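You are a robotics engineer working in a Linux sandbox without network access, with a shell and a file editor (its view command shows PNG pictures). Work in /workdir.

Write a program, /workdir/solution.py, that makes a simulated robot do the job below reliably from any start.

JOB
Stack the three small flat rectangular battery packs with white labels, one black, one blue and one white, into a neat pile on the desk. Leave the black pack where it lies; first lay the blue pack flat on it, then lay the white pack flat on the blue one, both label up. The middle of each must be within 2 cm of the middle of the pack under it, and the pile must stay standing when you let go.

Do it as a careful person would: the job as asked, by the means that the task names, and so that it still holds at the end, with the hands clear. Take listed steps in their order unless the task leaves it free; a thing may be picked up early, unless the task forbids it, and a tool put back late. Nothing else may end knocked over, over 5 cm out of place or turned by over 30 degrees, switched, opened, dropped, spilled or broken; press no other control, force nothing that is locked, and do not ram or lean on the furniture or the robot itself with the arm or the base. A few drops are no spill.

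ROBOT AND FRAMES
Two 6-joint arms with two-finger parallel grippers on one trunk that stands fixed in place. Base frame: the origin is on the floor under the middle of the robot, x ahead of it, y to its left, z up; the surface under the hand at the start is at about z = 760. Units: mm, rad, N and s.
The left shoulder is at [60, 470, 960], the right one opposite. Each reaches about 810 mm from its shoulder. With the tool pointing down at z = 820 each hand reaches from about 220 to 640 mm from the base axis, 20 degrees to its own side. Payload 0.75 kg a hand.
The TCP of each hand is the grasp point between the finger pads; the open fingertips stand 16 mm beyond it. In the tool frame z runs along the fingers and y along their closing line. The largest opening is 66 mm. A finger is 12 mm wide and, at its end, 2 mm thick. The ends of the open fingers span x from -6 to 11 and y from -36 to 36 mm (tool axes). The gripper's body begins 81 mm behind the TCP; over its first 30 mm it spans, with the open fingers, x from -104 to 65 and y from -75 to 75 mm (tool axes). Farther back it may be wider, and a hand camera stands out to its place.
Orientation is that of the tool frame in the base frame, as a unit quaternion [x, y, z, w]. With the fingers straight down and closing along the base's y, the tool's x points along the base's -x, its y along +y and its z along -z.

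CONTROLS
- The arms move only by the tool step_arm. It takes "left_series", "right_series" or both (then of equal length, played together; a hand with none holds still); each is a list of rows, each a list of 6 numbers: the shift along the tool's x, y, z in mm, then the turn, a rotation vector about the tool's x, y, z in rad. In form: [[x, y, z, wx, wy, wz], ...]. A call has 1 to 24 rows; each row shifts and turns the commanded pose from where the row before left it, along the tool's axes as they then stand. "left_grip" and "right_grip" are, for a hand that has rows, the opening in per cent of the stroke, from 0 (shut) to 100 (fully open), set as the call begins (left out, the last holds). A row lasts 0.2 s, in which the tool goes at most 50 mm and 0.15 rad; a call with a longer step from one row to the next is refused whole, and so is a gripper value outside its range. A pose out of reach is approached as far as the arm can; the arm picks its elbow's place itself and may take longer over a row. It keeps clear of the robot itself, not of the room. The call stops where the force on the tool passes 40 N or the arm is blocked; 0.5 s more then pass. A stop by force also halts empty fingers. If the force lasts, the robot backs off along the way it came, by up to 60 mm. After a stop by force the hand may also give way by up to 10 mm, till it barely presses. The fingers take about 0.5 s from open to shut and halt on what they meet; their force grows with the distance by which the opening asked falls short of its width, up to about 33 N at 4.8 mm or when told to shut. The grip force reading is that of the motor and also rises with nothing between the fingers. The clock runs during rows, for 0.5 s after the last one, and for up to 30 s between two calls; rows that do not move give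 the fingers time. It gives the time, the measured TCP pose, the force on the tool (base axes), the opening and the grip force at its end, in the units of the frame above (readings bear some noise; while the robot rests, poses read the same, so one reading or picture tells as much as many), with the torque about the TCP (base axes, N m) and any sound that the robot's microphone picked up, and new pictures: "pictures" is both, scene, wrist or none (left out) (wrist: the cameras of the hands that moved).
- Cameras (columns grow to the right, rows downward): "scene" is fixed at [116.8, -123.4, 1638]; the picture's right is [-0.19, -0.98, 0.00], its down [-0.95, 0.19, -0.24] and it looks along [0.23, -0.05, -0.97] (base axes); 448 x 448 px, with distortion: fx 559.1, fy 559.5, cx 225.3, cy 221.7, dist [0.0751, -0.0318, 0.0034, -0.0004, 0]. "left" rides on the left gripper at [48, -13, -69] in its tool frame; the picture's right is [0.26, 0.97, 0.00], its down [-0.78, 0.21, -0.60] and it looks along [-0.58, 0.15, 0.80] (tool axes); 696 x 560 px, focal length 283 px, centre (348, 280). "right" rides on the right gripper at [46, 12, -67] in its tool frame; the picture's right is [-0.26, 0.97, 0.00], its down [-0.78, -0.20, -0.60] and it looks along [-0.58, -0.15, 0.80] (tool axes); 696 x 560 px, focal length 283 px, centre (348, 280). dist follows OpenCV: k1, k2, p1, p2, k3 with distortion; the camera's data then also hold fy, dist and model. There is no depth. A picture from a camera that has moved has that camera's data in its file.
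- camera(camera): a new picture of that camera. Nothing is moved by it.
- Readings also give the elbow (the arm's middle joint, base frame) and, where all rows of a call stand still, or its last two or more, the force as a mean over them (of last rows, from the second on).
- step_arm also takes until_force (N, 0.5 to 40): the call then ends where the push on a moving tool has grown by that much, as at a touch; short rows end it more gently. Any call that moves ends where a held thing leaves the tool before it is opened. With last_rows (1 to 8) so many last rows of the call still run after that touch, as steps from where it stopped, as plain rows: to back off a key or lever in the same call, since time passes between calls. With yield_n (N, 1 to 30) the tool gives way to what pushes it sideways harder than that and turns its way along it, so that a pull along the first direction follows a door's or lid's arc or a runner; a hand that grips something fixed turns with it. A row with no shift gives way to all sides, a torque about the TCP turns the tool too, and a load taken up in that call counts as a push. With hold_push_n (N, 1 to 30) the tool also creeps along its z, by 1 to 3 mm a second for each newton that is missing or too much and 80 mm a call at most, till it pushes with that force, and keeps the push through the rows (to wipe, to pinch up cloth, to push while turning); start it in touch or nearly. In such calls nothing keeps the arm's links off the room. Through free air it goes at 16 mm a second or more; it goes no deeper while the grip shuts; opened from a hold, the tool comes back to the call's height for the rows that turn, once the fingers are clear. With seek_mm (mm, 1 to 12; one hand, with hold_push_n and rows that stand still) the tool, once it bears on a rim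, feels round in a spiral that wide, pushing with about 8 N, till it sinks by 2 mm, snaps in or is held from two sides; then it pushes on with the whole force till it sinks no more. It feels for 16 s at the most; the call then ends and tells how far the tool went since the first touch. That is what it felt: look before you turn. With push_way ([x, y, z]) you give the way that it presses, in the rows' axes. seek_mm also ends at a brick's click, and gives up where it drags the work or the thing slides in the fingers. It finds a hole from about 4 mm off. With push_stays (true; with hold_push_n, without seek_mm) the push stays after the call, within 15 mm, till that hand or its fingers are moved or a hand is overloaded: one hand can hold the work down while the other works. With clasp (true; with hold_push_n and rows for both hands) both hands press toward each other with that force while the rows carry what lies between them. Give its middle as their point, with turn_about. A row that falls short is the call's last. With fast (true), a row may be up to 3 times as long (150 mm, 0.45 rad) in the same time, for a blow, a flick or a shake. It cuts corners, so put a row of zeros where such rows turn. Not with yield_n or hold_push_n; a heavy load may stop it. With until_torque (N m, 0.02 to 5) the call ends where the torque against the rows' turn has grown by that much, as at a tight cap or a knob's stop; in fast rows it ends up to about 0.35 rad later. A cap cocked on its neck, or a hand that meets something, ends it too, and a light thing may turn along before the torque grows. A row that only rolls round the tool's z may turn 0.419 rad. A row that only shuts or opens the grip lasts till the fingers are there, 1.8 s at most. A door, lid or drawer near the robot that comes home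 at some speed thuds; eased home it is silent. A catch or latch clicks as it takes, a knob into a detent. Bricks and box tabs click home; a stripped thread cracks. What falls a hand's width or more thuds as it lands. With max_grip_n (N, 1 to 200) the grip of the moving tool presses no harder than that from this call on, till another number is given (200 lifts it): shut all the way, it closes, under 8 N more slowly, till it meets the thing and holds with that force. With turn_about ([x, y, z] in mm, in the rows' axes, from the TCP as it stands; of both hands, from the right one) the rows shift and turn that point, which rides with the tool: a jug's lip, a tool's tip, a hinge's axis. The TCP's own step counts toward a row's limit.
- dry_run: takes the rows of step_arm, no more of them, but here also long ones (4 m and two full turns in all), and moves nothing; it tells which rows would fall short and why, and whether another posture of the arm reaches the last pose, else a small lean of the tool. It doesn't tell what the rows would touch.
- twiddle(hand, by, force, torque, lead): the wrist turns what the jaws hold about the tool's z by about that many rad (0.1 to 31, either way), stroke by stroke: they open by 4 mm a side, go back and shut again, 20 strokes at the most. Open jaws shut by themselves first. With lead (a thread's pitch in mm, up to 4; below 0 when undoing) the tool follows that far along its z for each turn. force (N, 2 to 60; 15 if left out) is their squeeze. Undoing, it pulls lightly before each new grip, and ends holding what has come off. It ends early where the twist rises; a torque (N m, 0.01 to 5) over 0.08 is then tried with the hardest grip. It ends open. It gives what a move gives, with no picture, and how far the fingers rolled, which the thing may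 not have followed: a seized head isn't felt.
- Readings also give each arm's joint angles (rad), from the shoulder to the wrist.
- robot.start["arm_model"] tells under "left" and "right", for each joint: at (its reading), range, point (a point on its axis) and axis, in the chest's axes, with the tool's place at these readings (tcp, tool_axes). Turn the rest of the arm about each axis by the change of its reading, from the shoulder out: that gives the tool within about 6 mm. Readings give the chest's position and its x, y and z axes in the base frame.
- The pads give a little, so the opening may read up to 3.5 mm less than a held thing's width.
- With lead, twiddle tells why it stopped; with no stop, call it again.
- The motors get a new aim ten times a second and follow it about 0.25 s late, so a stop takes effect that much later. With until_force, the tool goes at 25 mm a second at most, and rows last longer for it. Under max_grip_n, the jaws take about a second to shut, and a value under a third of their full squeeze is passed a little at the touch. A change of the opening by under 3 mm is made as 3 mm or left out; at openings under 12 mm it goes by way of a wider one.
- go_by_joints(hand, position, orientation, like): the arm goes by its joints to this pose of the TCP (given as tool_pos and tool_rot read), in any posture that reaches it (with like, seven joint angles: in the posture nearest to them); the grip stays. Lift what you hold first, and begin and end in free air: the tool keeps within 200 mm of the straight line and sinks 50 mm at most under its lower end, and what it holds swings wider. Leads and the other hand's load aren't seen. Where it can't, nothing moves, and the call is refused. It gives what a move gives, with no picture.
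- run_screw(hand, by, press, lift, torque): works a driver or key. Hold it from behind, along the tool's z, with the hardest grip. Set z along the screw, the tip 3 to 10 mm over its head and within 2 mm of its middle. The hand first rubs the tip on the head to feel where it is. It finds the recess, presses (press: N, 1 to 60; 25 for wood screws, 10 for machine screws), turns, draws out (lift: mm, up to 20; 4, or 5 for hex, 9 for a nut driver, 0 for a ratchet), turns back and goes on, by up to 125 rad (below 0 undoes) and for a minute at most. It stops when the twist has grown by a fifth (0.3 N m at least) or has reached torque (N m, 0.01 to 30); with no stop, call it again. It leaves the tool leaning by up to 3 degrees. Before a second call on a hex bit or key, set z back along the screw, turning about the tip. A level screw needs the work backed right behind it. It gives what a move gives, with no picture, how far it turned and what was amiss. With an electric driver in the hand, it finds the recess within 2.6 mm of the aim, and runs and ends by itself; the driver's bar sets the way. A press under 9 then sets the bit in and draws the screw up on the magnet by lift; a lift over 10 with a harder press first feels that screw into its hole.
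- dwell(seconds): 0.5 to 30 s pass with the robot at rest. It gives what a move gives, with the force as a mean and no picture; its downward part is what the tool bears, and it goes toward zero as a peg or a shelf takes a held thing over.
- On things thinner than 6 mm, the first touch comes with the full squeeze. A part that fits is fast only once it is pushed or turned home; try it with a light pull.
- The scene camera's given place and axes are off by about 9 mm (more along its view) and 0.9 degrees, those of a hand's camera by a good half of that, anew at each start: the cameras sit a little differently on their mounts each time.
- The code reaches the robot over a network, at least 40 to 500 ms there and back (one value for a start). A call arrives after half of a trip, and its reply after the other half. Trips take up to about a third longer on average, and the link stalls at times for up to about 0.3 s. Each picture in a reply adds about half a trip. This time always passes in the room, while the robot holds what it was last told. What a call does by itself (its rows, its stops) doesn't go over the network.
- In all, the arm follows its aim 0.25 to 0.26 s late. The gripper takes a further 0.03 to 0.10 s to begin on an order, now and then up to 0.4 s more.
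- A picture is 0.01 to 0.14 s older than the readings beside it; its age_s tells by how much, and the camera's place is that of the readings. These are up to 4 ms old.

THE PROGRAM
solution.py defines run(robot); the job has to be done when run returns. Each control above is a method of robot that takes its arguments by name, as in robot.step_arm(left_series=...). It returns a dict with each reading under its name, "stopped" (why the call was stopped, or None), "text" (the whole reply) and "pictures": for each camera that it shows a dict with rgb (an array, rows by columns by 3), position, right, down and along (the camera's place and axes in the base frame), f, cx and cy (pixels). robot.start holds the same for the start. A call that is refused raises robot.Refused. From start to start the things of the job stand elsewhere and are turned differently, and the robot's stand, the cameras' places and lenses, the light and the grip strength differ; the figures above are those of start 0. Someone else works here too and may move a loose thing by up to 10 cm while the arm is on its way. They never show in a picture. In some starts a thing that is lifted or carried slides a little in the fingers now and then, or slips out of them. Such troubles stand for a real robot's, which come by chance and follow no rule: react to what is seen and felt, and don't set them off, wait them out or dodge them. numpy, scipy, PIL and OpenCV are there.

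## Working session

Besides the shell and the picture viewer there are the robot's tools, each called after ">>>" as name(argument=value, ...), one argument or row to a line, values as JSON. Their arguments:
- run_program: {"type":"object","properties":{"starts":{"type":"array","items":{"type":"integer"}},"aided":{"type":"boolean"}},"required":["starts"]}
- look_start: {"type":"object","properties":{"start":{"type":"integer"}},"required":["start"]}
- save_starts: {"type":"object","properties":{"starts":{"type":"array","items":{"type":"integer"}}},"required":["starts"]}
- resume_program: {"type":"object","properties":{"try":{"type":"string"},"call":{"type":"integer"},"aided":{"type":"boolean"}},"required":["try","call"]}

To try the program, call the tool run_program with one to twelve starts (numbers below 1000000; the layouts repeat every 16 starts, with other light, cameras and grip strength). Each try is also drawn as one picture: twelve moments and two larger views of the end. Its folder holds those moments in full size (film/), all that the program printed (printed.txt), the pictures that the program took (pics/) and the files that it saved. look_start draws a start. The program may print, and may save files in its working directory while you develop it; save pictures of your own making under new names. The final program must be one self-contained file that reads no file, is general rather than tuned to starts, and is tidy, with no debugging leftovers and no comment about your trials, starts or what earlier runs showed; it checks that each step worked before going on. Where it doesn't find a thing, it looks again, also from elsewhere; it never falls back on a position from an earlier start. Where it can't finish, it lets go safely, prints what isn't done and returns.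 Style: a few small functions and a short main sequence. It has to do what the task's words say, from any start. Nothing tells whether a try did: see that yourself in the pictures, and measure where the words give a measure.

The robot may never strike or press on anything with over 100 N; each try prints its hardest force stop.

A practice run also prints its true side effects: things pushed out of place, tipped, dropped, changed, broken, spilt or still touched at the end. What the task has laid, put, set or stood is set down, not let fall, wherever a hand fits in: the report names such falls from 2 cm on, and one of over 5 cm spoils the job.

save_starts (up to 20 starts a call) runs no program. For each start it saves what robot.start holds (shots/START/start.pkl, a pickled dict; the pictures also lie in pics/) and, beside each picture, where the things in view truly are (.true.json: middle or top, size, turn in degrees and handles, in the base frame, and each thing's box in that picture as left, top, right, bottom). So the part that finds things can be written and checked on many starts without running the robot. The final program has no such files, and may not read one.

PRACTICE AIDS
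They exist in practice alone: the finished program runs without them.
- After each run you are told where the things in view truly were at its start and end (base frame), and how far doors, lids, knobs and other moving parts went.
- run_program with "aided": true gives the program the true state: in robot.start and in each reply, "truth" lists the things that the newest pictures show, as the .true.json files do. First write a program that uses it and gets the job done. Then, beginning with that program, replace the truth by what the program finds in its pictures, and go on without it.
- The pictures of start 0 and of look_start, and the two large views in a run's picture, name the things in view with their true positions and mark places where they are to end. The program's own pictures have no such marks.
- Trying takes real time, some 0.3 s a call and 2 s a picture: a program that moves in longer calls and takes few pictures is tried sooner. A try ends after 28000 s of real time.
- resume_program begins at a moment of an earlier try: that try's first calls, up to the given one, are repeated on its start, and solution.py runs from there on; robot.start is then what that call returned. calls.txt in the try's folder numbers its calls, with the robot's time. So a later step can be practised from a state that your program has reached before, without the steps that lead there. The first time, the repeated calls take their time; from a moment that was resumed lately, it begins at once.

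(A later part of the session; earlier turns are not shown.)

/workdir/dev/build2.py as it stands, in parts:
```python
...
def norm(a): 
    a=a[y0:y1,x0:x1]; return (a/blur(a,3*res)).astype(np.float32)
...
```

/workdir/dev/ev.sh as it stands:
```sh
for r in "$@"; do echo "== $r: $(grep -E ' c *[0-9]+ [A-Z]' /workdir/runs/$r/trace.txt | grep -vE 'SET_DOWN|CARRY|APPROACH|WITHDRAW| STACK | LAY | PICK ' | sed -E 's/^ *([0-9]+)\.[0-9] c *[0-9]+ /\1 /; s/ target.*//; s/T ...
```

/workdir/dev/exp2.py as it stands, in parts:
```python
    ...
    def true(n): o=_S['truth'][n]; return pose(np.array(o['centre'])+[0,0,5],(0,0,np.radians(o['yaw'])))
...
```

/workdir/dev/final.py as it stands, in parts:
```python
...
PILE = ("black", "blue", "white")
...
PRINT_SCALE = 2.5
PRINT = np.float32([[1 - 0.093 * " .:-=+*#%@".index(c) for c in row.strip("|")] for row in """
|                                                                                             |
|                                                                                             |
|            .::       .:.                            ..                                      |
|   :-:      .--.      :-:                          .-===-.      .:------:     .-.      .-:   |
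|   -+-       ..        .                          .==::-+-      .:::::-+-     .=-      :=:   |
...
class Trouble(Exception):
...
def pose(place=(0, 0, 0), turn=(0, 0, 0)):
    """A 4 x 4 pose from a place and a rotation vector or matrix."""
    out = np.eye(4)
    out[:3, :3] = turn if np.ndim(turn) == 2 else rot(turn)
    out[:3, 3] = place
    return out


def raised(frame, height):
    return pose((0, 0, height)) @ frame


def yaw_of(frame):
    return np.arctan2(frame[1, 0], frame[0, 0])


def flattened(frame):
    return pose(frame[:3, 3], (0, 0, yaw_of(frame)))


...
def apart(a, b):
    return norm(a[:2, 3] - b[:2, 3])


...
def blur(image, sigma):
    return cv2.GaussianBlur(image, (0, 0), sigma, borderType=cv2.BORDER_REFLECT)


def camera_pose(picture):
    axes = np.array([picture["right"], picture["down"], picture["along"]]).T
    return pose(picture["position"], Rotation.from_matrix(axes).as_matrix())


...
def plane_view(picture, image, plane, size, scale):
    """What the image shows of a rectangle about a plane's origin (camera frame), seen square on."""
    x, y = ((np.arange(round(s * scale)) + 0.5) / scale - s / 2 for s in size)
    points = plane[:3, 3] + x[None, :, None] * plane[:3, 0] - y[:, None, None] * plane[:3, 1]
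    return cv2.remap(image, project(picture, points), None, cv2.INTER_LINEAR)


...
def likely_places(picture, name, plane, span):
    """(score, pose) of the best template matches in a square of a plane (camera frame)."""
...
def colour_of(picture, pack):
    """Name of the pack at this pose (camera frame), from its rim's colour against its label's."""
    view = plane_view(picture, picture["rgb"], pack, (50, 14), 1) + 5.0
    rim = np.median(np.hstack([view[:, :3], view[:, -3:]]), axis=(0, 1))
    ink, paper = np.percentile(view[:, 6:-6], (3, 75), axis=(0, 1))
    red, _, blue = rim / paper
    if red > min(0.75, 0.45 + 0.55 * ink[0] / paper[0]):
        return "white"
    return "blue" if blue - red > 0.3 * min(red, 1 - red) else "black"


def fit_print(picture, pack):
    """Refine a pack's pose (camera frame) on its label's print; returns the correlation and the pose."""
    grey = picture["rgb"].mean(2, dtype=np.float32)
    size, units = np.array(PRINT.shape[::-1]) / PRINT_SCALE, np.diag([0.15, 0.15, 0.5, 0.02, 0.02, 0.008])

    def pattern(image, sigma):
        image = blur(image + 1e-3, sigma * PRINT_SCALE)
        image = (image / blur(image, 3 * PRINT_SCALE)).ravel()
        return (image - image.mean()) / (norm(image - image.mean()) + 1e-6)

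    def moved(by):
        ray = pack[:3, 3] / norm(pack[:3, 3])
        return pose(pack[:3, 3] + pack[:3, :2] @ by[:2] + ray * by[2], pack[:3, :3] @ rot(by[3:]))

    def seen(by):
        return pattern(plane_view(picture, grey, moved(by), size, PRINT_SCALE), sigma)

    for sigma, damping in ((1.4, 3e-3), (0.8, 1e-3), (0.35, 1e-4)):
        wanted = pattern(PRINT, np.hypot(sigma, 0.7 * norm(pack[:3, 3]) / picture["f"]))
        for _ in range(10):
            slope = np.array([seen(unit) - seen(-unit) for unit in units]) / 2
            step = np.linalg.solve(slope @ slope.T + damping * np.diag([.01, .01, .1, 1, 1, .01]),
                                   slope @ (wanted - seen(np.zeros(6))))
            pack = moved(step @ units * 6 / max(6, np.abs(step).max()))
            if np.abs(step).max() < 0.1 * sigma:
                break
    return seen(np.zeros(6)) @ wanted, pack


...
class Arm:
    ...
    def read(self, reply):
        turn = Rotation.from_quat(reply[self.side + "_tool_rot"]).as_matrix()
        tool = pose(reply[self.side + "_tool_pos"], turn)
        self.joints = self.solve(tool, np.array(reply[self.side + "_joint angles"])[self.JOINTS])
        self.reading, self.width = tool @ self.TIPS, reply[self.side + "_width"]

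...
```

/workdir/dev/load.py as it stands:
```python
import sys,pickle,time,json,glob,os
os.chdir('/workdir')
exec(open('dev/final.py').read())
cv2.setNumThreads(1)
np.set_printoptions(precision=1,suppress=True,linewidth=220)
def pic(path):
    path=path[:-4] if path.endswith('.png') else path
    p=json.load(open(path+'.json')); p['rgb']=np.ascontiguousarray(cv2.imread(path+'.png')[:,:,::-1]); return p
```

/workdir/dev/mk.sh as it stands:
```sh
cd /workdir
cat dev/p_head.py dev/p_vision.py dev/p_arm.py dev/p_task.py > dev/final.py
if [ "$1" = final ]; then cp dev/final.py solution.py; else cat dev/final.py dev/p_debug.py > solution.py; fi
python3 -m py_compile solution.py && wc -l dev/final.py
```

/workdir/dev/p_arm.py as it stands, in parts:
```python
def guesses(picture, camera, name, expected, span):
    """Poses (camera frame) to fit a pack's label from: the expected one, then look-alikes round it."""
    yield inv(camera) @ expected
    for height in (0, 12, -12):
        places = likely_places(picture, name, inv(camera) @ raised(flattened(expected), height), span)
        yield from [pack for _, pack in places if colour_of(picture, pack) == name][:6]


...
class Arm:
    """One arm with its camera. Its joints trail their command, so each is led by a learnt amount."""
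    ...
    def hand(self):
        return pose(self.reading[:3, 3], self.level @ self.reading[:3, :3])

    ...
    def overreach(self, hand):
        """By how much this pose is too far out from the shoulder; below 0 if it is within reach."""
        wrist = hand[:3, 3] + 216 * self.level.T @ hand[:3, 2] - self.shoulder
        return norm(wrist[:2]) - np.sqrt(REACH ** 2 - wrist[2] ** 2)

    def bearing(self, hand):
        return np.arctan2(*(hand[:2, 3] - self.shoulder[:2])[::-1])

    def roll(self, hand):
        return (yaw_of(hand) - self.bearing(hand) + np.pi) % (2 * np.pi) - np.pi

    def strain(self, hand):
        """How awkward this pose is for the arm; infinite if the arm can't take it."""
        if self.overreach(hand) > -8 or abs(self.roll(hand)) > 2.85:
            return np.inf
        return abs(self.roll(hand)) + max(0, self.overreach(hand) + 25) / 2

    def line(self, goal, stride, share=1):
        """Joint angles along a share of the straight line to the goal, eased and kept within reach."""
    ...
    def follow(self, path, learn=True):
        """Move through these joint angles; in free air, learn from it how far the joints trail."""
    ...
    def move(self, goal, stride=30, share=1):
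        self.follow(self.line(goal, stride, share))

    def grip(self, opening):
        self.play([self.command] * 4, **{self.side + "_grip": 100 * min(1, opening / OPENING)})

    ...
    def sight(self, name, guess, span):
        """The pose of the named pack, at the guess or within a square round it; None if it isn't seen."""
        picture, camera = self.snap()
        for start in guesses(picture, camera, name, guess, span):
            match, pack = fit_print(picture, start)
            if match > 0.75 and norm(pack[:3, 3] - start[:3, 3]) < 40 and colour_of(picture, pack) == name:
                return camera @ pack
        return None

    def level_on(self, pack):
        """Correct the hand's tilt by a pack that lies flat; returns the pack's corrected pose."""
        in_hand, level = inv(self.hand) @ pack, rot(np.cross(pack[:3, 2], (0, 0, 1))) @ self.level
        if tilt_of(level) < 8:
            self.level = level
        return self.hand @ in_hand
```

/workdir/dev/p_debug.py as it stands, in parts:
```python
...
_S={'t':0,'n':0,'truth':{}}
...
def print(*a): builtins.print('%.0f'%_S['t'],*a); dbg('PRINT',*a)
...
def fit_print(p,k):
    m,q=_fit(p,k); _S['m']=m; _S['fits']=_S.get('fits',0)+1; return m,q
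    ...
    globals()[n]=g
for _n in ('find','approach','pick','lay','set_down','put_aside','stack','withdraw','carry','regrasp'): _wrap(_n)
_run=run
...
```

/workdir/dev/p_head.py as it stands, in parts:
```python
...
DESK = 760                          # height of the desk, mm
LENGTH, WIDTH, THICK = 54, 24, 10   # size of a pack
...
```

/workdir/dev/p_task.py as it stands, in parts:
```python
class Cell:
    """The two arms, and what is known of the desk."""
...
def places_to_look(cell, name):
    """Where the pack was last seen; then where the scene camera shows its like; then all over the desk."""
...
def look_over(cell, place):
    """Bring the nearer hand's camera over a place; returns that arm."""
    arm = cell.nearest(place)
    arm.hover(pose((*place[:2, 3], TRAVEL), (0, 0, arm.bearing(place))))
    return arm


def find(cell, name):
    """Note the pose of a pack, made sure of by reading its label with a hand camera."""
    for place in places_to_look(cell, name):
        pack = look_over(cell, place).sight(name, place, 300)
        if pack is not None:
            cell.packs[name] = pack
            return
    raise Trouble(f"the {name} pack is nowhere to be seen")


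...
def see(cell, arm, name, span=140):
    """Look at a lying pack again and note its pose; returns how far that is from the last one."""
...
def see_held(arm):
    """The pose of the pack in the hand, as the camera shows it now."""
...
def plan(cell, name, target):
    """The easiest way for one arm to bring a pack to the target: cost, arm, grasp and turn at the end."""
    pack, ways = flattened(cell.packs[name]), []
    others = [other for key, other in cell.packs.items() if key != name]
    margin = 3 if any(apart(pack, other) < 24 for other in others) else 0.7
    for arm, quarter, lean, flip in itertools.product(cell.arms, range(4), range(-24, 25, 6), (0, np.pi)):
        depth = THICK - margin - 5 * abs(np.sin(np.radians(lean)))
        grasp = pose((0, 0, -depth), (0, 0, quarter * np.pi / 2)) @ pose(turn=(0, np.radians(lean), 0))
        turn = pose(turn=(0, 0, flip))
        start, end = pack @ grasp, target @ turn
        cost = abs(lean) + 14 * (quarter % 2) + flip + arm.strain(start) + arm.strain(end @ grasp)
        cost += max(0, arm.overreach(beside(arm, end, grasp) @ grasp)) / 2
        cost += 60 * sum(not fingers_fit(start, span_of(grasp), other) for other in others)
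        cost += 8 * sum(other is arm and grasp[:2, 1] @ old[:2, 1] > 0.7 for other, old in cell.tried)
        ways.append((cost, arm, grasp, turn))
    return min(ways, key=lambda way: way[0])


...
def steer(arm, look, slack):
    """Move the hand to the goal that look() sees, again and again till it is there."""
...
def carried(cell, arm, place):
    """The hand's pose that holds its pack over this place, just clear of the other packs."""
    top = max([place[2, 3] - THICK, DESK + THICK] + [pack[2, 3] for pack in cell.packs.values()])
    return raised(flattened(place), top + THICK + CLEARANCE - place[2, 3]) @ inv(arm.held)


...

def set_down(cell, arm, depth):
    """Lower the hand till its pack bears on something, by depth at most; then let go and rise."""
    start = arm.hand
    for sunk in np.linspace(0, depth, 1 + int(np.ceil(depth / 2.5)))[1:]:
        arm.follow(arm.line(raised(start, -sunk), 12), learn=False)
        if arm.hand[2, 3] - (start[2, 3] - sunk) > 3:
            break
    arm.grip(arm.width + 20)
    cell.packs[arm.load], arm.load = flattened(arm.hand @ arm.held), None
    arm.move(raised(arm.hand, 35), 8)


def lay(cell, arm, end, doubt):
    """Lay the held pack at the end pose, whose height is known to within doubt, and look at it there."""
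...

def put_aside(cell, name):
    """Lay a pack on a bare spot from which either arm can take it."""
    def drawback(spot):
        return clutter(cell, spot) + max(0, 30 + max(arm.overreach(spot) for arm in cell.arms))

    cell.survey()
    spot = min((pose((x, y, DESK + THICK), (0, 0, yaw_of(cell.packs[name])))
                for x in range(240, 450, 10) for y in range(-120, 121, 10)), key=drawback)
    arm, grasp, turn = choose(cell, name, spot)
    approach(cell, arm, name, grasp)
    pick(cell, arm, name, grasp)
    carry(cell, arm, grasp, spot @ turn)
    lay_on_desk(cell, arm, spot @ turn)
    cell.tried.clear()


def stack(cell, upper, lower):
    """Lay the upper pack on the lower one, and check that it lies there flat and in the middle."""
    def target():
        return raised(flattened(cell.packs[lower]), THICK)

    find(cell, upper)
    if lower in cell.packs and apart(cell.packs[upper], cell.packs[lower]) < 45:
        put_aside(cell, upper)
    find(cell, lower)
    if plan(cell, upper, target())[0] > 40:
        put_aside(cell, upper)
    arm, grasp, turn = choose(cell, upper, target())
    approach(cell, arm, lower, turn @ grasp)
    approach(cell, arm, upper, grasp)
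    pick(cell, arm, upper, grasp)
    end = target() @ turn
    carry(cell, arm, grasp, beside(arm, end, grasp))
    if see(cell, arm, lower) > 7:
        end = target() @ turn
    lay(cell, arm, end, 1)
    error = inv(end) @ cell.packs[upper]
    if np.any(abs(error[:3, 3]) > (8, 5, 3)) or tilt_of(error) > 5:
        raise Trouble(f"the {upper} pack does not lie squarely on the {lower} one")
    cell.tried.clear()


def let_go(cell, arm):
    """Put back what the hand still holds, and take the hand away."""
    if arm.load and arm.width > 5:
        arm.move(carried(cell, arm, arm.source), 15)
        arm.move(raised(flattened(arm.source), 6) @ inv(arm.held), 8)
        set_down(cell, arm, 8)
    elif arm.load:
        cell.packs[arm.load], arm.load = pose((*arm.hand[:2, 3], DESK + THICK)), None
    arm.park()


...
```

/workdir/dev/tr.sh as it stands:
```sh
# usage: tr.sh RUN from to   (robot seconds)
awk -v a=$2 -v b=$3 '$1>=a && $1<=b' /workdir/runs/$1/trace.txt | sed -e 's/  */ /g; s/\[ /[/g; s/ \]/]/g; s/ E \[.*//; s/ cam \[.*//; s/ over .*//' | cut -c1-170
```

```bash
cd /workdir; python3 - <<'E'
s=open('dev/p_vision.py').read()
s=s.replace('''        image = (image / blur(image, 3 * PRINT_SCALE)).ravel()
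''','''        image = (image / blur(image, (0.6 + 1.5 * haze) * PRINT_SCALE)).ravel()
''')
s=s.replace('''        wanted = pattern(PRINT, np.hypot(sigma, 0.7 * norm(pack[:3, 3]) / picture["f"]))
''','''        haze = np.hypot(sigma, 0.7 * norm(pack[:3, 3]) / picture["f"])
        wanted = pattern(PRINT, haze)
''')
old=s[s.index('    view = plane_view(picture, picture["rgb"], pack, (50, 14), 1)'):s.index('    red, _, blue = rim / paper')]
s=s.replace(old,'''    view = plane_view(picture, picture["rgb"], pack, (50, 16), 1) + 5.0
    rim = np.median(view[:, :3], axis=(0, 1))
    ink, paper = np.percentile(view[:, 5:18], (3, 80), axis=(0, 1))
''')
open('dev/p_vision.py','w').write(s)
E
cp dev/final.py /tmp/old_final.py; sh dev/mk.sh; cat > /tmp/t.py <<'E'
exec(open('/workdir/dev/load.py').read())
g={}; exec(open('/tmp/old_final.py').read(),g)
res=pickle.load(open('dev/set1.pkl','rb'))
rows=[]
for f,o in res:
    if not o: continue
    p=pic(f)
    for m,q in o:
        a,b=g['colour_of'](p,q),colour_of(p,q)
        view = plane_view(p, p["rgb"], q, (50, 16), 1) + 5.0
        rim = np.median(view[:, :3], axis=(0, 1)); ink, paper = np.percentile(view[:, 5:18], (3, 80), axis=(0, 1))
        red,_,blue=rim/paper
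        rows.append((a,red-min(0.75, 0.45 + 0.55 * ink[0] / paper[0]),(blue-red)/min(red,abs(1-red)+1e-3),norm(q[:3,3])))
        if a!=b: print(f,a,b,rows[-1])
np.set_printoptions(precision=2)
for n in PILE:
  for far in (0,1):
    a=np.array([r[1:] for r in rows if r[0]==n and (r[3]>140)==far]); print(n,far,len(a),'white margin',np.percentile(a[:,0],(0,5,95,100)),'blueness',np.percentile(a[:,1],(0,5,95,100)))
E
python3 /tmp/t.py; cat dev/t_find.py
```

```text
733 dev/final.py
runs/003_start0/pics/050_right.png white black ('white', np.float64(-0.52746261682243), np.float64(-0.2937293729372937), np.float64(182.55296687275245))
runs/003_start12/pics/051_right.png white black ('white', np.float64(-0.20297641509433972), np.float64(-0.0545577045006296), np.float64(161.49685470754218))
black 0 26 white margin [-0.47 -0.46 -0.3  -0.22] blueness [0.05 0.07 0.16 0.18]
black 1 58 white margin [-0.59 -0.58 -0.27 -0.19] blueness [-0.08 -0.07  0.13  0.19]
blue 0 111 white margin [-0.57 -0.56 -0.31 -0.07] blueness [0.62 1.55 3.75 4.69]
blue 1 53 white margin [-0.58 -0.55 -0.21 -0.08] blueness [0.44 0.87 2.21 3.08]
white 0 115 white margin [0.14 0.17 0.34 0.4 ] blueness [-0.17 -0.12  0.43  1.49]
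white 1 53 white margin [-0.53  0.13  0.26  0.35] blueness [-1.92 -0.22  0.39  0.79]
import numpy as np, cv2, pickle, json, time, sys
from numpy.linalg import norm, inv
from scipy.spatial.transform import Rotation
np.set_printoptions(precision=1,suppress=True,linewidth=220)
cv2.setNumThreads(1)
PRINT=1-.093*np.array([[' .:-=+*#%@'.index(c) for c in r[1:-1]] for r in open('dev/label.txt').read().split('\n')],np.float32); PRINT_SCALE=2.5
DITHER=np.random.default_rng(0).normal(size=(1200,1200)).astype(np.float32)
exec(open('dev/p_vision.py').read())
def truth(i):
    T={}
    for c in ['scene','left','right']:
        for o in json.load(open(f'shots/{i}/pics/000_{c}.true.json'))['things']:
            if 'cell pack' in o['name']: T[o['name'].split()[0]]=pose(np.array(o['centre'])+[0,0,5],(0,0,np.radians(o['yaw'])))
    return T
if __name__=='__main__':
  for i in range(int(sys.argv[1]),int(sys.argv[2])):
    s=pickle.load(open(f'shots/{i}/start.pkl','rb')); T=truth(i)
    p=s['pictures']['scene']; C=camera_pose(p); t0=time.time(); out=f'{i:2d} '
    for name in ['black','blue','white']:
        c=likely_places(p,name,inv(C)@pose((400,0,770)),800); tr=None; fa=None; n=0
        for k,(sc,P) in enumerate(c):
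            W=C@P
            if colour_of(p,P)!=name: continue
            if apart(W,T[name])<35:
                if tr is None: tr=(sc,fit_print(p,P)[0],apart(W,T[name]),np.degrees(yaw_of(inv(T[name])@W)))
            elif n<3:
                n+=1; f=fit_print(p,P)[0]
                fa=(max(fa[0],sc),max(fa[1],f)) if fa else (sc,f)
        out+=f'| {name} '+('%.2f %.2f d%2.0f a%4.0f'%tr if tr else '     NONE          ')+(' false %.2f %.2f '%fa if fa else ' '*17)
    print(out,'%.1fs'%(time.time()-t0),flush=True)
```

```bash
cd /workdir; python3 -c "
import cv2,numpy as np
cv2.imwrite('/tmp/f.png',np.hstack([cv2.imread('runs/%s_right.png'%k) for k in ('003_start0/pics/050','003_start12/pics/051')]))"
```

```text
(no output)
```

View /tmp/f.png

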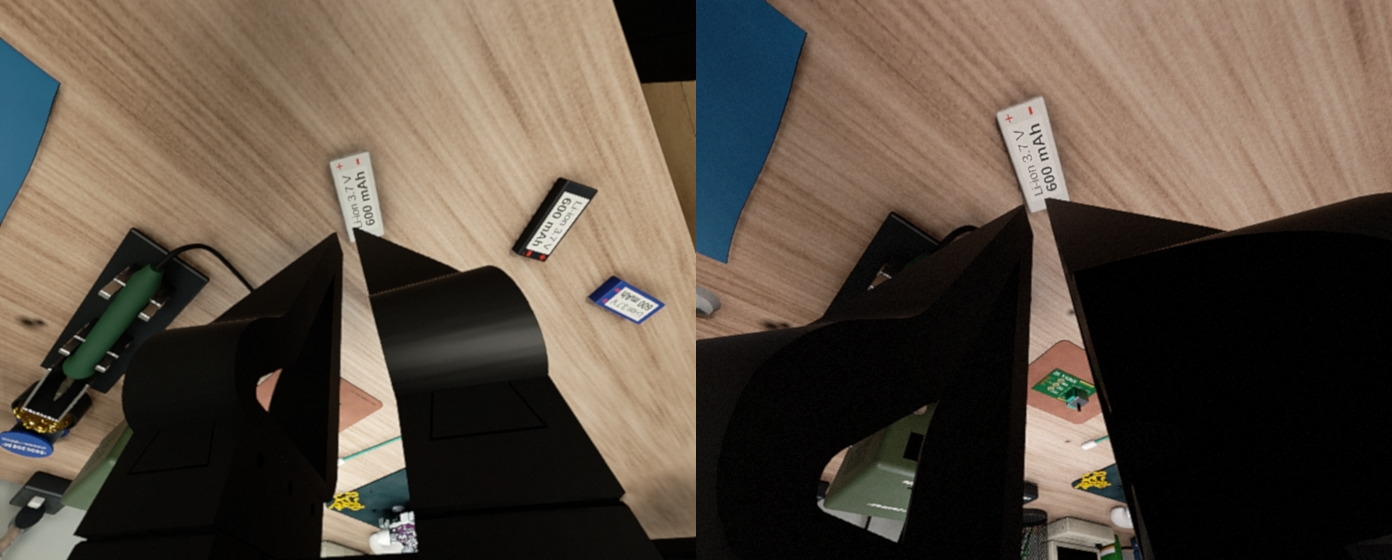

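```bash
cd /workdir; cat > dev/t_scene.py <<'E'
exec(open('/workdir/dev/load.py').read())
from multiprocessing import Pool
def truth(i):
    T={}
    for c in ['scene','left','right']:
        for o in json.load(open(f'shots/{i}/pics/000_{c}.true.json'))['things']:
            if 'cell pack' in o['name'] and 'goal' not in o['name']: T[o['name'].split()[0]]=(pose(np.array(o['centre'])+[0,0,5],(0,0,np.radians(o['yaw']))),c=='scene' or T.get(o['name'].split()[0],(0,0))[1])
    return T
class R: pass
def job(i):
    s=pickle.load(open(f'shots/{i}/start.pkl','rb')); T=truth(i); r=R(); r.start=s
    cell=Cell(r); p=s['pictures']['scene']; cell.survey=lambda:(p,camera_pose(p)); out=[]
    for name in PILE:
        if name not in T or not T[name][1]: out.append('hid'); continue
        L=list(places_to_look(cell,name))[:-12]
        k=[j for j,P in enumerate(L) if apart(P,T[name][0])<45]
        out.append(k[0] if k else 'X')
    return i,out
if __name__=='__main__':
    with Pool(2) as P: Rs=P.map(job,range(60),2)
    print([(i,o) for i,o in Rs if any(x not in (0,'hid') for x in o)]); print(sum(x=='hid' for i,o in Rs for x in o),'hidden')
E
time python3 dev/t_scene.py
```

```text
[(2, ['X', 0, 0]), (31, [0, 2, 0]), (37, [0, 0, 'X']), (40, [0, 0, 'X']), (49, [0, 0, 'X']), (52, [0, 'X', 0])]
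0 hidden
real	5m52.387s
user	11m28.113s
sys	0m5.275s
```

```bash
cd /workdir; cat > /tmp/t.py <<'E'
exec(open('/workdir/dev/t_scene.py').read().split("def job")[0])
tiles=[]
for i,name in ((2,'black'),(31,'blue'),(37,'white'),(40,'white'),(49,'white'),(52,'blue')):
    s=pickle.load(open(f'shots/{i}/start.pkl','rb')); T=truth(i)[name][0]; p=s['pictures']['scene']; C=camera_pose(p)
    tiles.append(plane_view(p,p['rgb'],inv(C)@T,(110,110),2)[:,:,::-1])
    L=likely_places(p,name,inv(C)@pose((420,0,770)),900)
    print(i,name,[(k,round(float(sc),2),colour_of(p,q),round(float(fit_print(p,q)[0]),2),int(np.degrees(yaw_of(inv(T)@C@q)))) for k,(sc,q) in enumerate(L) if apart(C@q,T)<35][:4])
cv2.imwrite('/tmp/f.png',np.hstack(tiles))
E
python3 /tmp/t.py
```

```text
2 black [(38, 0.45, 'black', 0.38, 176), (77, 0.43, 'black', 0.37, -4), (88, 0.43, 'black', 0.38, -174), (142, 0.41, 'black', 0.37, 6)]
31 blue [(48, 0.44, 'blue', 0.47, 0), (91, 0.43, 'blue', 0.23, -50), (129, 0.42, 'blue', 0.46, -10), (146, 0.41, 'black', 0.15, -40)]
37 white [(24, 0.55, 'white', 0.6, 0), (111, 0.49, 'white', 0.42, -170), (113, 0.49, 'white', 0.42, -160), (114, 0.49, 'black', 0.43, 179)]
40 white [(14, 0.54, 'white', 0.58, 180), (19, 0.54, 'white', 0.31, -160), (59, 0.5, 'white', 0.58, -170), (75, 0.49, 'white', 0.2, 160)]
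49 white [(57, 0.53, 'white', 0.58, 0), (135, 0.48, 'white', 0.3, 180), (148, 0.48, 'white', 0.58, -10), (233, 0.45, 'white', 0.52, 10)]
52 blue [(6, 0.52, 'black', 0.12, 180), (7, 0.52, 'black', 0.56, 170), (10, 0.49, 'black', 0.27, 0), (11, 0.49, 'black', 0.13, -10)]
```

View /tmp/f.png

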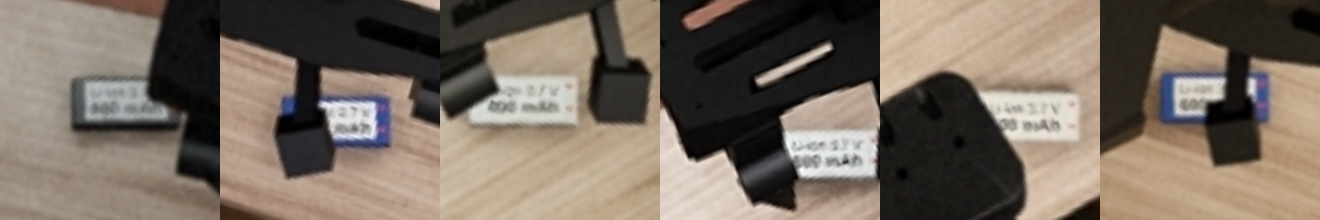

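```bash
cd /workdir; python3 - <<'E'
s=open('dev/p_arm.py').read()
s=s.replace('''    yield inv(camera) @ expected
    for height in (0, 12, -12):''','''    for height in (0, -3, -6):
        yield inv(camera) @ raised(expected, height)
    for height in (0, 12, -12):''')
s=s.replace('''            match, pack = fit_print(picture, start)
            if match > 0.75 and norm(pack[:3, 3] - start[:3, 3]) < 40 and colour_of(picture, pack) == name:
                return camera @ pack
''','''            match, pack = fit_print(picture, start)
            tracked = norm(pack[:3, 3]) < 150 and norm((camera @ pack - guess)[:3, 3]) < 7.5
            if match > 0.7 and norm(pack[:3, 3] - start[:3, 3]) < 40 and (tracked or colour_of(picture, pack) == name):
                return camera @ pack
''')
s=s.replace('''        if self.overreach(hand) > -8 or abs(self.roll(hand)) > 2.85:
            return np.inf
        return abs(self.roll(hand)) + max(0, self.overreach(hand) + 25) / 2''','''        if self.overreach(hand) > -10 or abs(self.roll(hand)) > 2.8:
            return np.inf
        return abs(self.roll(hand)) + max(0, self.overreach(hand) + 30) / 2''')
open('dev/p_arm.py','w').write(s)
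s=open('dev/p_task.py').read()
s=s.replace('''        pack = look_over(cell, place).sight(name, place, 300)
        if pack is not None:
            cell.packs[name] = pack
            return
''','''        arm = look_over(cell, place)
        pack = arm.sight(name, place, 300)
        if pack is not None:
            cell.packs[name] = pack
            arm.move(pose((*pack[:2, 3], DESK + 80), (0, 0, arm.bearing(pack))), 20)
            see(cell, arm, name, 240)
            cell.packs[name] = arm.level_on(cell.packs[name])
            return
''')
old=s[s.index('def set_down('):s.index('def put_aside(')]
new='''def lower(cell, arm, end, gap):
    """Bring the held pack by eye to a small gap over the end pose."""
    arm.move(carried(cell, arm, end), 15)
    steer(arm, lambda: raised(end, gap + 7) @ inv(see_held(arm)), (3, 2, 3))
    steer(arm, lambda: raised(end, gap) @ inv(see_held(arm)), (2.5, 1.5, 1.3))


def touch_down(arm, depth):
    """Lower the hand till it bears on something, by depth at most."""
    start = arm.hand
    for sunk in np.arange(2.5, depth, 2.5):
        arm.follow(arm.line(raised(start, -sunk), 12), learn=False)
        if arm.hand[2, 3] - (start[2, 3] - sunk) > 3:
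            break


def release(cell, arm):
    """Open the fingers and rise from the pack."""
    arm.grip(arm.width + 20)
    cell.packs[arm.load], arm.load = flattened(arm.hand @ arm.held), None
    arm.move(raised(arm.hand, 35), 8)


def lay_on_desk(cell, arm, spot):
    """Lay the held pack on the desk at this spot, and look at it there."""
    name = arm.load
    lower(cell, arm, raised(spot, min(arm.source[2, 3], DESK + THICK + 5) - spot[2, 3]), 7)
    touch_down(arm, 18)
    release(cell, arm)
    see(cell, arm, name)


'''
s=s.replace(old,new).replace('def lower(','def bring_down(').replace('    lower(cell, arm, raised','    bring_down(cell, arm, raised')
s=s.replace('''    lay(cell, arm, end, 1)
''','''    bring_down(cell, arm, end, 2.5)
    release(cell, arm)
    see(cell, arm, upper)
''')
s=s.replace('''        set_down(cell, arm, 8)
''','''        touch_down(arm, 11)
        release(cell, arm)
''')
s=s.replace('else 0.7','else 1')
open('dev/p_task.py','w').write(s)
s=open('/workdir/dev/p_debug.py').read()
s=s.replace("'lay','set_down',","'bring_down','touch_down','release',")
open('/workdir/dev/p_debug.py','w').write(s)
E
sed -i 's/SET_DOWN|CARRY/TOUCH_DOWN|BRING_DOWN|RELEASE|CARRY/' dev/ev.sh; sh dev/mk.sh
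```

```text
745 dev/final.py
```

>>> run_program(
  starts=[6,8,9,14],
  aided=true,
)

```text
start 6: the program ran to its end; ended at 569 s after 309 calls; force stops 0; side effects: none; picture: runs/011_start6/film.png
truly, at the start (base frame, mm): blue cell pack middle [473.0, 119.0, 765.0], turned -70.0 degrees; black cell pack middle [463.0, 23.0, 765.0], turned 153.0 degrees; white cell pack middle [509.0, -158.0, 765.0], turned -120.0 degrees; soldering iron cord middle [621.0, -168.0, 766.0]; soldering iron middle [655.0, -230.0, 798.0], turned 90.0 degrees; black precision screwdriver middle [647.0, 213.0, 769.0], turned 161.0 degrees; green thumbstick board middle [640.0, -45.0, 772.0], turned -85.0 degrees; silicone heat mat middle [638.0, -38.0, 761.0], turned -88.0 degrees; foam swab middle [662.0, 75.0, 763.0], turned -8.0 degrees; soldering iron stand middle [672.0, -230.0, 782.0], turned -90.0 degrees; grey-faced rumble motor middle [689.0, 268.0, 772.0], turned -86.0 degrees
truly, at the end (base frame, mm): blue cell pack middle [464.0, 28.0, 775.0], turned -26.0 degrees; black cell pack middle [463.0, 23.0, 765.0], turned 153.0 degrees; white cell pack middle [463.0, 29.0, 785.0], turned -26.0 degrees; cleaning cloth middle [608.0, -402.0, 761.0], its own corners [[526.0, -323.0, 761.0], [529.0, -480.0, 761.0], [686.0, -480.0, 761.0], [683.0, -322.0, 761.0]], 100% lying open; soldering iron middle [655.0, -230.0, 798.0], turned 90.0 degrees
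truly, parts that move: right trigger turns from 0 (shut) to 18 (open) degrees: -0 at the start, -0 to -0 on the way, -0 at the end; right bumper button slides from 0 (shut) to 1 (open) mm: -0 at the start, -0 to -0 on the way, -0 at the end; inner thumbstick turns from 0 (shut) to 22 (open) degrees: 0 at the start, 0 to 0 on the way, 0 at the end; soldering temperature dial turns from 0 (shut) to 250 (open) degrees: 130 at the start, 130 to 130 on the way, 130 at the end; soldering station switch slides from 0 (shut) to 10 (open) mm: 0 at the start, 0 to 0 on the way, 0 at the end; outer thumbstick turns from 0 (shut) to 22 (open) degrees: 0 at the start, 0 to 0 on the way, 0 at the end
358 Trying again, since the white pack does not lie squarely on the blue one.
569 The pile stands: black, blue, white.

start 8: the program ran to its end; ended at 587 s after 297 calls; force stops 0; side effects: none; picture: runs/011_start8/film.png
truly, at the start (base frame, mm): blue cell pack middle [356.0, 151.0, 765.0], turned -70.0 degrees; black cell pack middle [227.0, 63.0, 765.0], turned -29.0 degrees; white cell pack middle [421.0, -89.0, 765.0], turned -120.0 degrees; black precision screwdriver middle [547.0, 213.0, 769.0], turned 161.0 degrees; grey-faced rumble motor middle [589.0, 268.0, 772.0], turned -86.0 degrees; red battery lead middle [614.0, 262.0, 794.0]; foam swab middle [562.0, 75.0, 763.0], turned -8.0 degrees; pouch battery middle [597.0, 295.0, 773.0], turned -62.0 degrees; work mat middle [603.0, 297.0, 761.0], turned -90.0 degrees; silver-faced rumble motor middle [611.0, 319.0, 772.0], turned -94.0 degrees; right trigger middle [663.0, 223.0, 800.0], turned to -0.0 degrees (shut 0.0, open 18.0); opened game controller middle [641.0, 279.0, 792.0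], turned -107.0 degrees; green thumbstick board middle [540.0, -45.0, 772.0], turned -85.0 degrees; silicone heat mat middle [538.0, -38.0, 761.0], turned -88.0 degrees; inner thumbstick middle [641.0, 298.0, 771.0], turned to 0.0 degrees (shut 0.0, open 22.0); wire clip middle [664.0, 150.0, 764.0], turned -90.0 degrees
truly, at the end (base frame, mm): blue cell pack middle [227.0, 62.0, 775.0], turned -29.0 degrees; black cell pack middle [227.0, 63.0, 765.0], turned -29.0 degrees; white cell pack middle [227.0, 61.0, 785.0], turned -29.0 degrees; cleaning cloth middle [508.0, -402.0, 761.0], its own corners [[426.0, -323.0, 761.0], [429.0, -480.0, 761.0], [586.0, -479.0, 761.0], [583.0, -322.0, 761.0]], 100% lying open; soldering iron middle [555.0, -230.0, 798.0], turned 90.0 degrees; pouch battery middle [597.0, 295.0, 773.0], turned -62.0 degrees; grey-faced rumble motor middle [589.0, 268.0, 772.0], turned -86.0 degrees; used thumb cap middle [620.0, -375.0, 770.0], turned -90.0 degrees; black precision screwdriver middle [547.0, 213.0, 769.0], turned 161.0 degrees; soldering iron cord middle [521.0, -168.0, 766.0]; work mat middle [603.0, 297.0, 761.0], turned -90.0 degrees; soldering iron stand middle [573.0, -230.0, 782.0], turned -90.0 degrees; white direction pad middle [630.0, -435.0, 764.0], turned -70.0 degrees; used thumb cap middle [630.0, -330.0, 770.0], turned -90.0 degrees; blue pry tool middle [641.0, 420.0, 764.0], turned -83.0 degrees; opened game controller middle [641.0, 279.0, 792.0], turned -107.0 degrees
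truly, parts that move: right trigger turns from 0 (shut) to 18 (open) degrees: -0 at the start, -0 to -0 on the way, -0 at the end; inner thumbstick turns from 0 (shut) to 22 (open) degrees: 0 at the start, 0 to 0 on the way, 0 at the end; right bumper button slides from 0 (shut) to 1 (open) mm: -0 at the start, -0 to -0 on the way, -0 at the end; soldering temperature dial turns from 0 (shut) to 250 (open) degrees: 130 at the start, 130 to 130 on the way, 130 at the end; outer thumbstick turns from 0 (shut) to 22 (open) degrees: 0 at the start, 0 to 0 on the way, 0 at the end; soldering station switch slides from 0 (shut) to 10 (open) mm: 0 at the start, 0 to 0 on the way, 0 at the end
312 Trying again, since the right hand does not get to its place.
587 The pile stands: black, blue, white.

start 9: the program ran to its end; ended at 421 s after 232 calls; force stops 0; side effects: none; picture: runs/011_start9/film.png
truly, at the start (base frame, mm): blue cell pack middle [487.0, 20.0, 765.0], turned -70.0 degrees; black cell pack middle [367.0, 15.0, 765.0], turned 137.0 degrees; white cell pack middle [408.0, -153.0, 765.0], turned -120.0 degrees; black precision screwdriver middle [647.0, 163.0, 769.0], turned 161.0 degrees; soldering iron cord middle [621.0, -218.0, 766.0]; green thumbstick board middle [640.0, -95.0, 772.0], turned -85.0 degrees; soldering iron middle [655.0, -280.0, 798.0], turned 90.0 degrees; silicone heat mat middle [638.0, -88.0, 761.0], turned -88.0 degrees; foam swab middle [662.0, 25.0, 763.0], turned -8.0 degrees; grey-faced rumble motor middle [689.0, 218.0, 772.0], turned -86.0 degrees; soldering iron stand middle [672.0, -280.0, 782.0], turned -90.0 degrees; pouch battery middle [697.0, 245.0, 773.0], turned -62.0 degrees
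truly, at the end (base frame, mm): blue cell pack middle [366.0, 13.0, 775.0], turned -43.0 degrees; black cell pack middle [367.0, 15.0, 765.0], turned 137.0 degrees; white cell pack middle [366.0, 14.0, 785.0], turned -43.0 degrees; cleaning cloth middle [608.0, -452.0, 761.0], its own corners [[526.0, -373.0, 761.0], [529.0, -530.0, 761.0], [686.0, -530.0, 761.0], [683.0, -372.0, 761.0]], 100% lying open; soldering iron middle [655.0, -280.0, 798.0], turned 90.0 degrees
truly, parts that move: right trigger turns from 0 (shut) to 18 (open) degrees: -0 at the start, -0 to -0 on the way, -0 at the end; inner thumbstick turns from 0 (shut) to 22 (open) degrees: 0 at the start, 0 to 0 on the way, 0 at the end; right bumper button slides from 0 (shut) to 1 (open) mm: -0 at the start, -0 to -0 on the way, -0 at the end; soldering temperature dial turns from 0 (shut) to 250 (open) degrees: 130 at the start, 130 to 130 on the way, 130 at the end; soldering station switch slides from 0 (shut) to 10 (open) mm: 0 at the start, 0 to 0 on the way, 0 at the end; left trigger turns from 0 (shut) to 18 (open) degrees: -0 at the start, -0 to -0 on the way, -0 at the end; fume fan switch slides from 0 (shut) to 10 (open) mm: 0 at the start, 0 to 0 on the way, 0 at the end; outer thumbstick turns from 0 (shut) to 22 (open) degrees: 0 at the start, 0 to 0 on the way, 0 at the end
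421 The pile stands: black, blue, white.

start 14: the program ran to its end; ended at 285 s after 152 calls; force stops 0; side effects: none; picture: runs/011_start14/film.png
truly, at the start (base frame, mm): blue cell pack middle [395.0, 189.0, 765.0], turned -70.0 degrees; black cell pack middle [419.0, -8.0, 765.0], turned -59.0 degrees; white cell pack middle [428.0, -98.0, 765.0], turned -120.0 degrees; soldering iron middle [555.0, -230.0, 798.0], turned 90.0 degrees; soldering iron cord middle [521.0, -168.0, 766.0]; soldering iron stand middle [572.0, -230.0, 782.0], turned -90.0 degrees; green thumbstick board middle [540.0, -45.0, 772.0], turned -85.0 degrees; silicone heat mat middle [538.0, -38.0, 761.0], turned -88.0 degrees; black precision screwdriver middle [547.0, 213.0, 769.0], turned 161.0 degrees; soldering station switch middle [665.0, -115.0, 833.0], slid to 0.0 (shut 0.0, open 10.0); soldering temperature dial middle [633.0, -100.0, 780.0], turned to 130.0 degrees (shut 0.0, open 250.0); grey-faced rumble motor middle [589.0, 268.0, 772.0], turned -86.0 degrees; cleaning cloth middle [508.0, -402.0, 761.0], its own corners [[426.0, -323.0, 761.0], [429.0, -480.0, 761.0], [586.0, -480.0, 761.0], [583.0, -322.0, 761.0]], 100% lying open; pouch battery middle [597.0, 295.0, 773.0], turned -62.0 degrees; foam swab middle [562.0, 75.0, 763.0], turned -8.0 degrees; used thumb cap middle [630.0, -330.0, 770.0], turned -90.0 degrees
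truly, at the end (base frame, mm): blue cell pack middle [420.0, -7.0, 775.0], turned -59.0 degrees; black cell pack middle [419.0, -8.0, 765.0], turned -59.0 degrees; white cell pack middle [420.0, -6.0, 785.0], turned -59.0 degrees; cleaning cloth middle [508.0, -402.0, 761.0], its own corners [[426.0, -323.0, 761.0], [429.0, -480.0, 761.0], [586.0, -480.0, 761.0], [583.0, -322.0, 761.0]], 100% lying open; soldering iron middle [555.0, -230.0, 798.0], turned 90.0 degrees; used thumb cap middle [620.0, -375.0, 770.0], turned -90.0 degrees; black precision screwdriver middle [547.0, 213.0, 769.0], turned 161.0 degrees; work mat middle [603.0, 297.0, 761.0], turned -90.0 degrees; soldering iron cord middle [521.0, -168.0, 766.0]; soldering iron stand middle [572.0, -230.0, 782.0], turned -90.0 degrees; white direction pad middle [630.0, -435.0, 764.0], turned -70.0 degrees; used thumb cap middle [630.0, -330.0, 770.0], turned -90.0 degrees
truly, parts that move: soldering station switch slides from 0 (shut) to 10 (open) mm: 0 at the start, 0 to 0 on the way, 0 at the end; soldering temperature dial turns from 0 (shut) to 250 (open) degrees: 130 at the start, 130 to 130 on the way, 130 at the end; right trigger turns from 0 (shut) to 18 (open) degrees: -0 at the start, -0 to -0 on the way, -0 at the end; inner thumbstick turns from 0 (shut) to 22 (open) degrees: 0 at the start, 0 to 0 on the way, 0 at the end; outer thumbstick turns from 0 (shut) to 22 (open) degrees: 0 at the start, 0 to 0 on the way, 0 at the end; right bumper button slides from 0 (shut) to 1 (open) mm: -0 at the start, -0 to -0 on the way, -0 at the end
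285 The pile stands: black, blue, white.
```

```bash
cd /workdir; sh dev/ev.sh 011_start6 011_start8 011_start9 011_start14; sh dev/tr.sh 011_start6 335 359; echo; sh dev/tr.sh 011_start8 285 313
```

```text
== 011_start6: 0 FIND blue|31 FIND black|61 PLAN blue cost 24.1 left yaw 0 lean -18 flip True|133 OK-blue|133 FIND white|162 FIND blue|187 PLAN white cost 46.3 right yaw 90 lean -24 flip False|187 PUT_ASIDE white|197 PLAN white cost 6.5 right yaw 180 lean -6 flip False|262 PLAN white cost 20.1 left yaw 0 lean -18 flip False|358 PRINT the white pack does not lie squarely on the blue one.|370 FIND white|385 PUT_ASIDE white|395 PLAN white cost 23.4 left yaw 180 lean 18 flip False|462 FIND blue|484 PLAN white cost 18.8 left yaw 0 lean -18 flip False|557 OK-white|569 PRINT The pile stands: black, blue, white.|
== 011_start8: 0 FIND blue|32 FIND black|60 PLAN blue cost 1.1 left yaw 0 lean -0 flip False|140 OK-blue|140 FIND white|170 FIND blue|194 PLAN white cost 27.5 right yaw 90 lean -12 flip False|312 PRINT the right hand does not get to its place.|346 FIND white|360 FIND blue|385 PLAN white cost 41.3 right yaw 90 lean -12 flip False|385 PUT_ASIDE white|395 PLAN white cost 6.3 right yaw 180 lean -6 flip False|472 PLAN white cost 1.5 left yaw 0 lean -0 flip False|576 OK-white|586 PRINT The pile stands: black, blue, white.|
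== 011_start9: 0 FIND blue|34 FIND black|64 PLAN blue cost 30.4 left yaw 0 lean -24 flip True|137 OK-blue|137 FIND white|166 FIND blue|190 PLAN white cost 27.5 right yaw 90 lean -12 flip False|261 REGRASP|301 REGRASP|349 REGRASP|409 OK-white|421 PRINT The pile stands: black, blue, white.|
== 011_start14: 0 FIND blue|29 FIND black|57 PLAN blue cost 16.9 left yaw 0 lean -12 flip False|151 OK-blue|151 FIND white|180 FIND blue|194 PLAN white cost 30.1 right yaw 90 lean -12 flip False|273 OK-white|284 PRINT The pile stands: black, blue, white.|
 337.4 c177 move l [496.7 60.9 797.4] by [83.5 52.2 -1.1] err [-42. -26.1 -0.] 32.0deg
 338.1 c178 sight l white m0.90 n1 [454.8 35.5 805.7] yaw-60.7 tilt0.2 inhand [2.1 0.2 8.] w 22.9 -true [2.8 1.5 -0.3] -3.7
 342.3 c179 move l [496.8 60.9 797.4] by [42. 26. -0.1] err [-0.5 1.3 -1.3] 0.5deg
 343.1 c180 sight l white m0.96 n1 [496. 62.6 804.6] yaw-28.4 tilt0.5 inhand [1.9 0.1 8.2] w 22.9 -true [5. 3.6 -0.4] -2.4
 343.9 c181 sight l blue m0.99 n1 [464.3 26.7 778.6] yaw-28.9 tilt0.9 inhand [-17. -46.1 -13.7] w 22.9 -true [3.3 4.7 -1.4] -2.9
 343.9 c181 BRING_DOWN 2.5
 346.5 c182 move l [467.2 24.3 797.2] by [-29.4 -37.6 0.9] err [0.3 -0. 0.3] 0.4deg
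 347.3 c183 sight l white m0.96 n1 [467. 24.7 806.] yaw-29.1 tilt0.4 inhand [1.9 0.1 8.2] w 22.9 -true [5. 3.7 -0.] -3.1
 348.8 c184 move l [467.1 24.4 790.7] by [-0.4 0.2 -6.9] err [1. -1.9 1.2] 0.5deg
 349.5 c185 sight l white m0.96 n1 [467.5 23. 800.3] yaw-28.9 tilt0.5 inhand [1.9 0.1 8.2] w 22.9 -true [5.5 4. -0.7] -2.9
 350.4 c186 sight l white m0.96 n1 [467.5 22.8 800.2] yaw-28.9 tilt0.5 inhand [1.9 0.1 8.2] w 22.9 -true [5.5 3.8 -0.8] -2.9
 352.1 c187 move l [467.2 24.4 783.7] by [-1. 2.2 -8.2] err [-2.7 0.1 -1.8] 0.5deg
 352.9 c188 sight l white m0.96 n1 [464. 25.1 790.] yaw-28.6 tilt0.4 inhand [1.9 0.1 8.2] w 22.9 -true [5. 4.1 -0.] -2.6
 352.9 c188 RELEASE
 354.8 c189 grip l 43 42.9 z 781.6 [-0. 0.3 -0.9]
 357.6 c190 move l [464.4 24.9 815.7] by [0. 0. 35.] err [-0.6 0.6 -0.7] 0.4deg
 358.3 c191 sight l white m0.98 n4 [468.1 31. 789.8] yaw-26.8 tilt1.1 inhand [-6.9 7.4 -24.8] w 42.9 -true [6.1 4. -0.2] -2.8
 358.3 c191 PRINT Trying again, since the white pack does not lie squarely on the blue one.
 358.3 c191 WITHDRAW

 285.1 c137 move r [281.1 44.3 794.] by [-35.3 34.2 0.7] err [-0.1 -2.6 -1.6] 0.4deg
 286.0 c138 sight r white m0.98 n1 [281.9 43.5 801.8] yaw-27.5 tilt0.2 inhand [3.8 -0.1 8.7] w 52.8 -true [7.9 -3.5 -3.2] 1.5
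 287.0 c139 sight r blue m0.98 n1 [234.5 56.5 776.5] yaw-27.0 tilt1.1 inhand [-11.7 47.9 -14.2] w 52.8 -true [7.5 -5.5 -3.5] 2.0
 287.0 c139 BRING_DOWN 2.5
 289.7 c140 move r [235.1 56.6 794.] by [-45.9 14.5 1.4] err [0.1 -3.2 -0.4] 1.0deg
 290.6 c141 sight r white m0.98 n1 [236.2 55. 803.1] yaw-27.7 tilt0.8 inhand [3.8 -0.1 8.7] w 52.8 -true [9.2 -4. -2.9] 2.3
 291.8 c142 move r [235.1 56.6 787.5] by [-0. 3.2 -6.3] err [-1.1 -3.3 5.5] 0.9deg
 292.7 c143 sight r white m0.98 n1 [234.9 55. 801.8] yaw-27.0 tilt0.9 inhand [3.8 -0.1 8.7] w 52.8 -true [9.9 -4. -3.2] 2.0
 294.4 c144 move r [235.1 56.6 787.5] by [1.2 3.3 -4.9] err [-1. -1.9 1.8] 0.5deg
 295.3 c145 sight r white m0.98 n1 [235.2 56.7 798.4] yaw-26.7 tilt0.4 inhand [3.8 -0.1 8.7] w 52.8 -true [9.2 -4.3 -2.6] 2.3
 296.3 c146 sight r white m0.98 n1 [235.1 56.5 798.1] yaw-26.8 tilt0.4 inhand [3.8 -0.1 8.7] w 52.8 -true [9.1 -4.5 -2.9] 2.2
 297.8 c147 move r [235.1 56.6 780.5] by [1. 1.8 -8.3] err [-1.2 -2.1 8.3] 0.5deg
 298.6 c148 sight r white m0.98 n1 [234.9 56.2 798.] yaw-26.8 tilt0.5 inhand [3.8 -0.1 8.7] w 52.8 -true [8.9 -4.8 -3.] 2.2
 299.9 c149 move r [235.1 56.6 780.5] by [1.2 2.1 -8.2] err [-1.2 -2.2 8.] 0.5deg
 300.8 c150 sight r white m0.98 n1 [234.9 56. 797.7] yaw-26.8 tilt0.4 inhand [3.8 -0.1 8.7] w 52.8 -true [8.9 -5. -2.3] 2.2
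 302.7 c151 move r [235.1 56.6 780.5] by [1.2 2.3 -7.9] err [1.2 6.9 7.9] 1.1deg
 303.6 c152 sight r white m0.98 n1 [237.2 65. 797.6] yaw-26.8 tilt1.1 inhand [3.8 -0.1 8.7] w 52.8 -true [8.2 -4. -3.4] 2.2
 305.4 c153 move r [235.1 56.6 780.5] by [-1.2 -6.9 -7.7] err [3.7 0.4 1.9] 0.4deg
 306.3 c154 sight r white m0.98 n1 [239.8 58.2 791.4] yaw-27.3 tilt0.3 inhand [3.8 -0.1 8.7] w 52.8 -true [8.8 -3.8 -2.6] 1.7
 307.5 c155 move r [235.1 56.6 780.5] by [-3.8 -0.1 -1.5] err [3.6 -0.3 1.] 0.3deg
 308.4 c156 sight r white m0.98 n1 [239.7 57.6 790.6] yaw-27.4 tilt0.2 inhand [3.8 -0.1 8.7] w 52.8 -true [8.7 -4.4 -2.4] 1.6
 309.7 c157 move r [235.1 56.6 780.5] by [-3.7 0.5 -0.7] err [3.9 -0.8 0.2] 0.3deg
 310.6 c158 sight r white m0.98 n1 [239.9 57.2 789.9] yaw-27.3 tilt0.1 inhand [3.8 -0.1 8.7] w 52.8 -true [8.9 -3.8 -3.1] 1.7
 312.2 c159 move r [235.1 56.6 780.5] by [-3.8 1. 0.] err [4. -1.3 -0.5] 0.3deg
 312.2 c159 PRINT Trying again, since the right hand does not get to its place.
 312.2 c159 WITHDRAW
```

```bash
cd /workdir; cat >> dev/p_debug.py <<'E'
_follow=Arm.follow
_jl=open('joints.txt','w')
def _f(self,path,learn=True):
    c0=self.command; _follow(self,path,learn); I=lambda v:' '.join('%4d'%round(1000*x) for x in v)
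    builtins.print('%6.1f'%_S['t'],self.side[0],'want',I(path[-1]-path[0]),'| got',I(self.joints-path[0]),'| lead0',I(c0-path[0]),'| lead',I(self.command-self.joints),'| back',I(self.back),'| forth',I(self.forth),'| q',I(self.joints),'F',_S['r'][self.side+'_force'],file=_jl,flush=True)
Arm.follow=_f
E
sh dev/mk.sh
```

```text
745 dev/final.py
```

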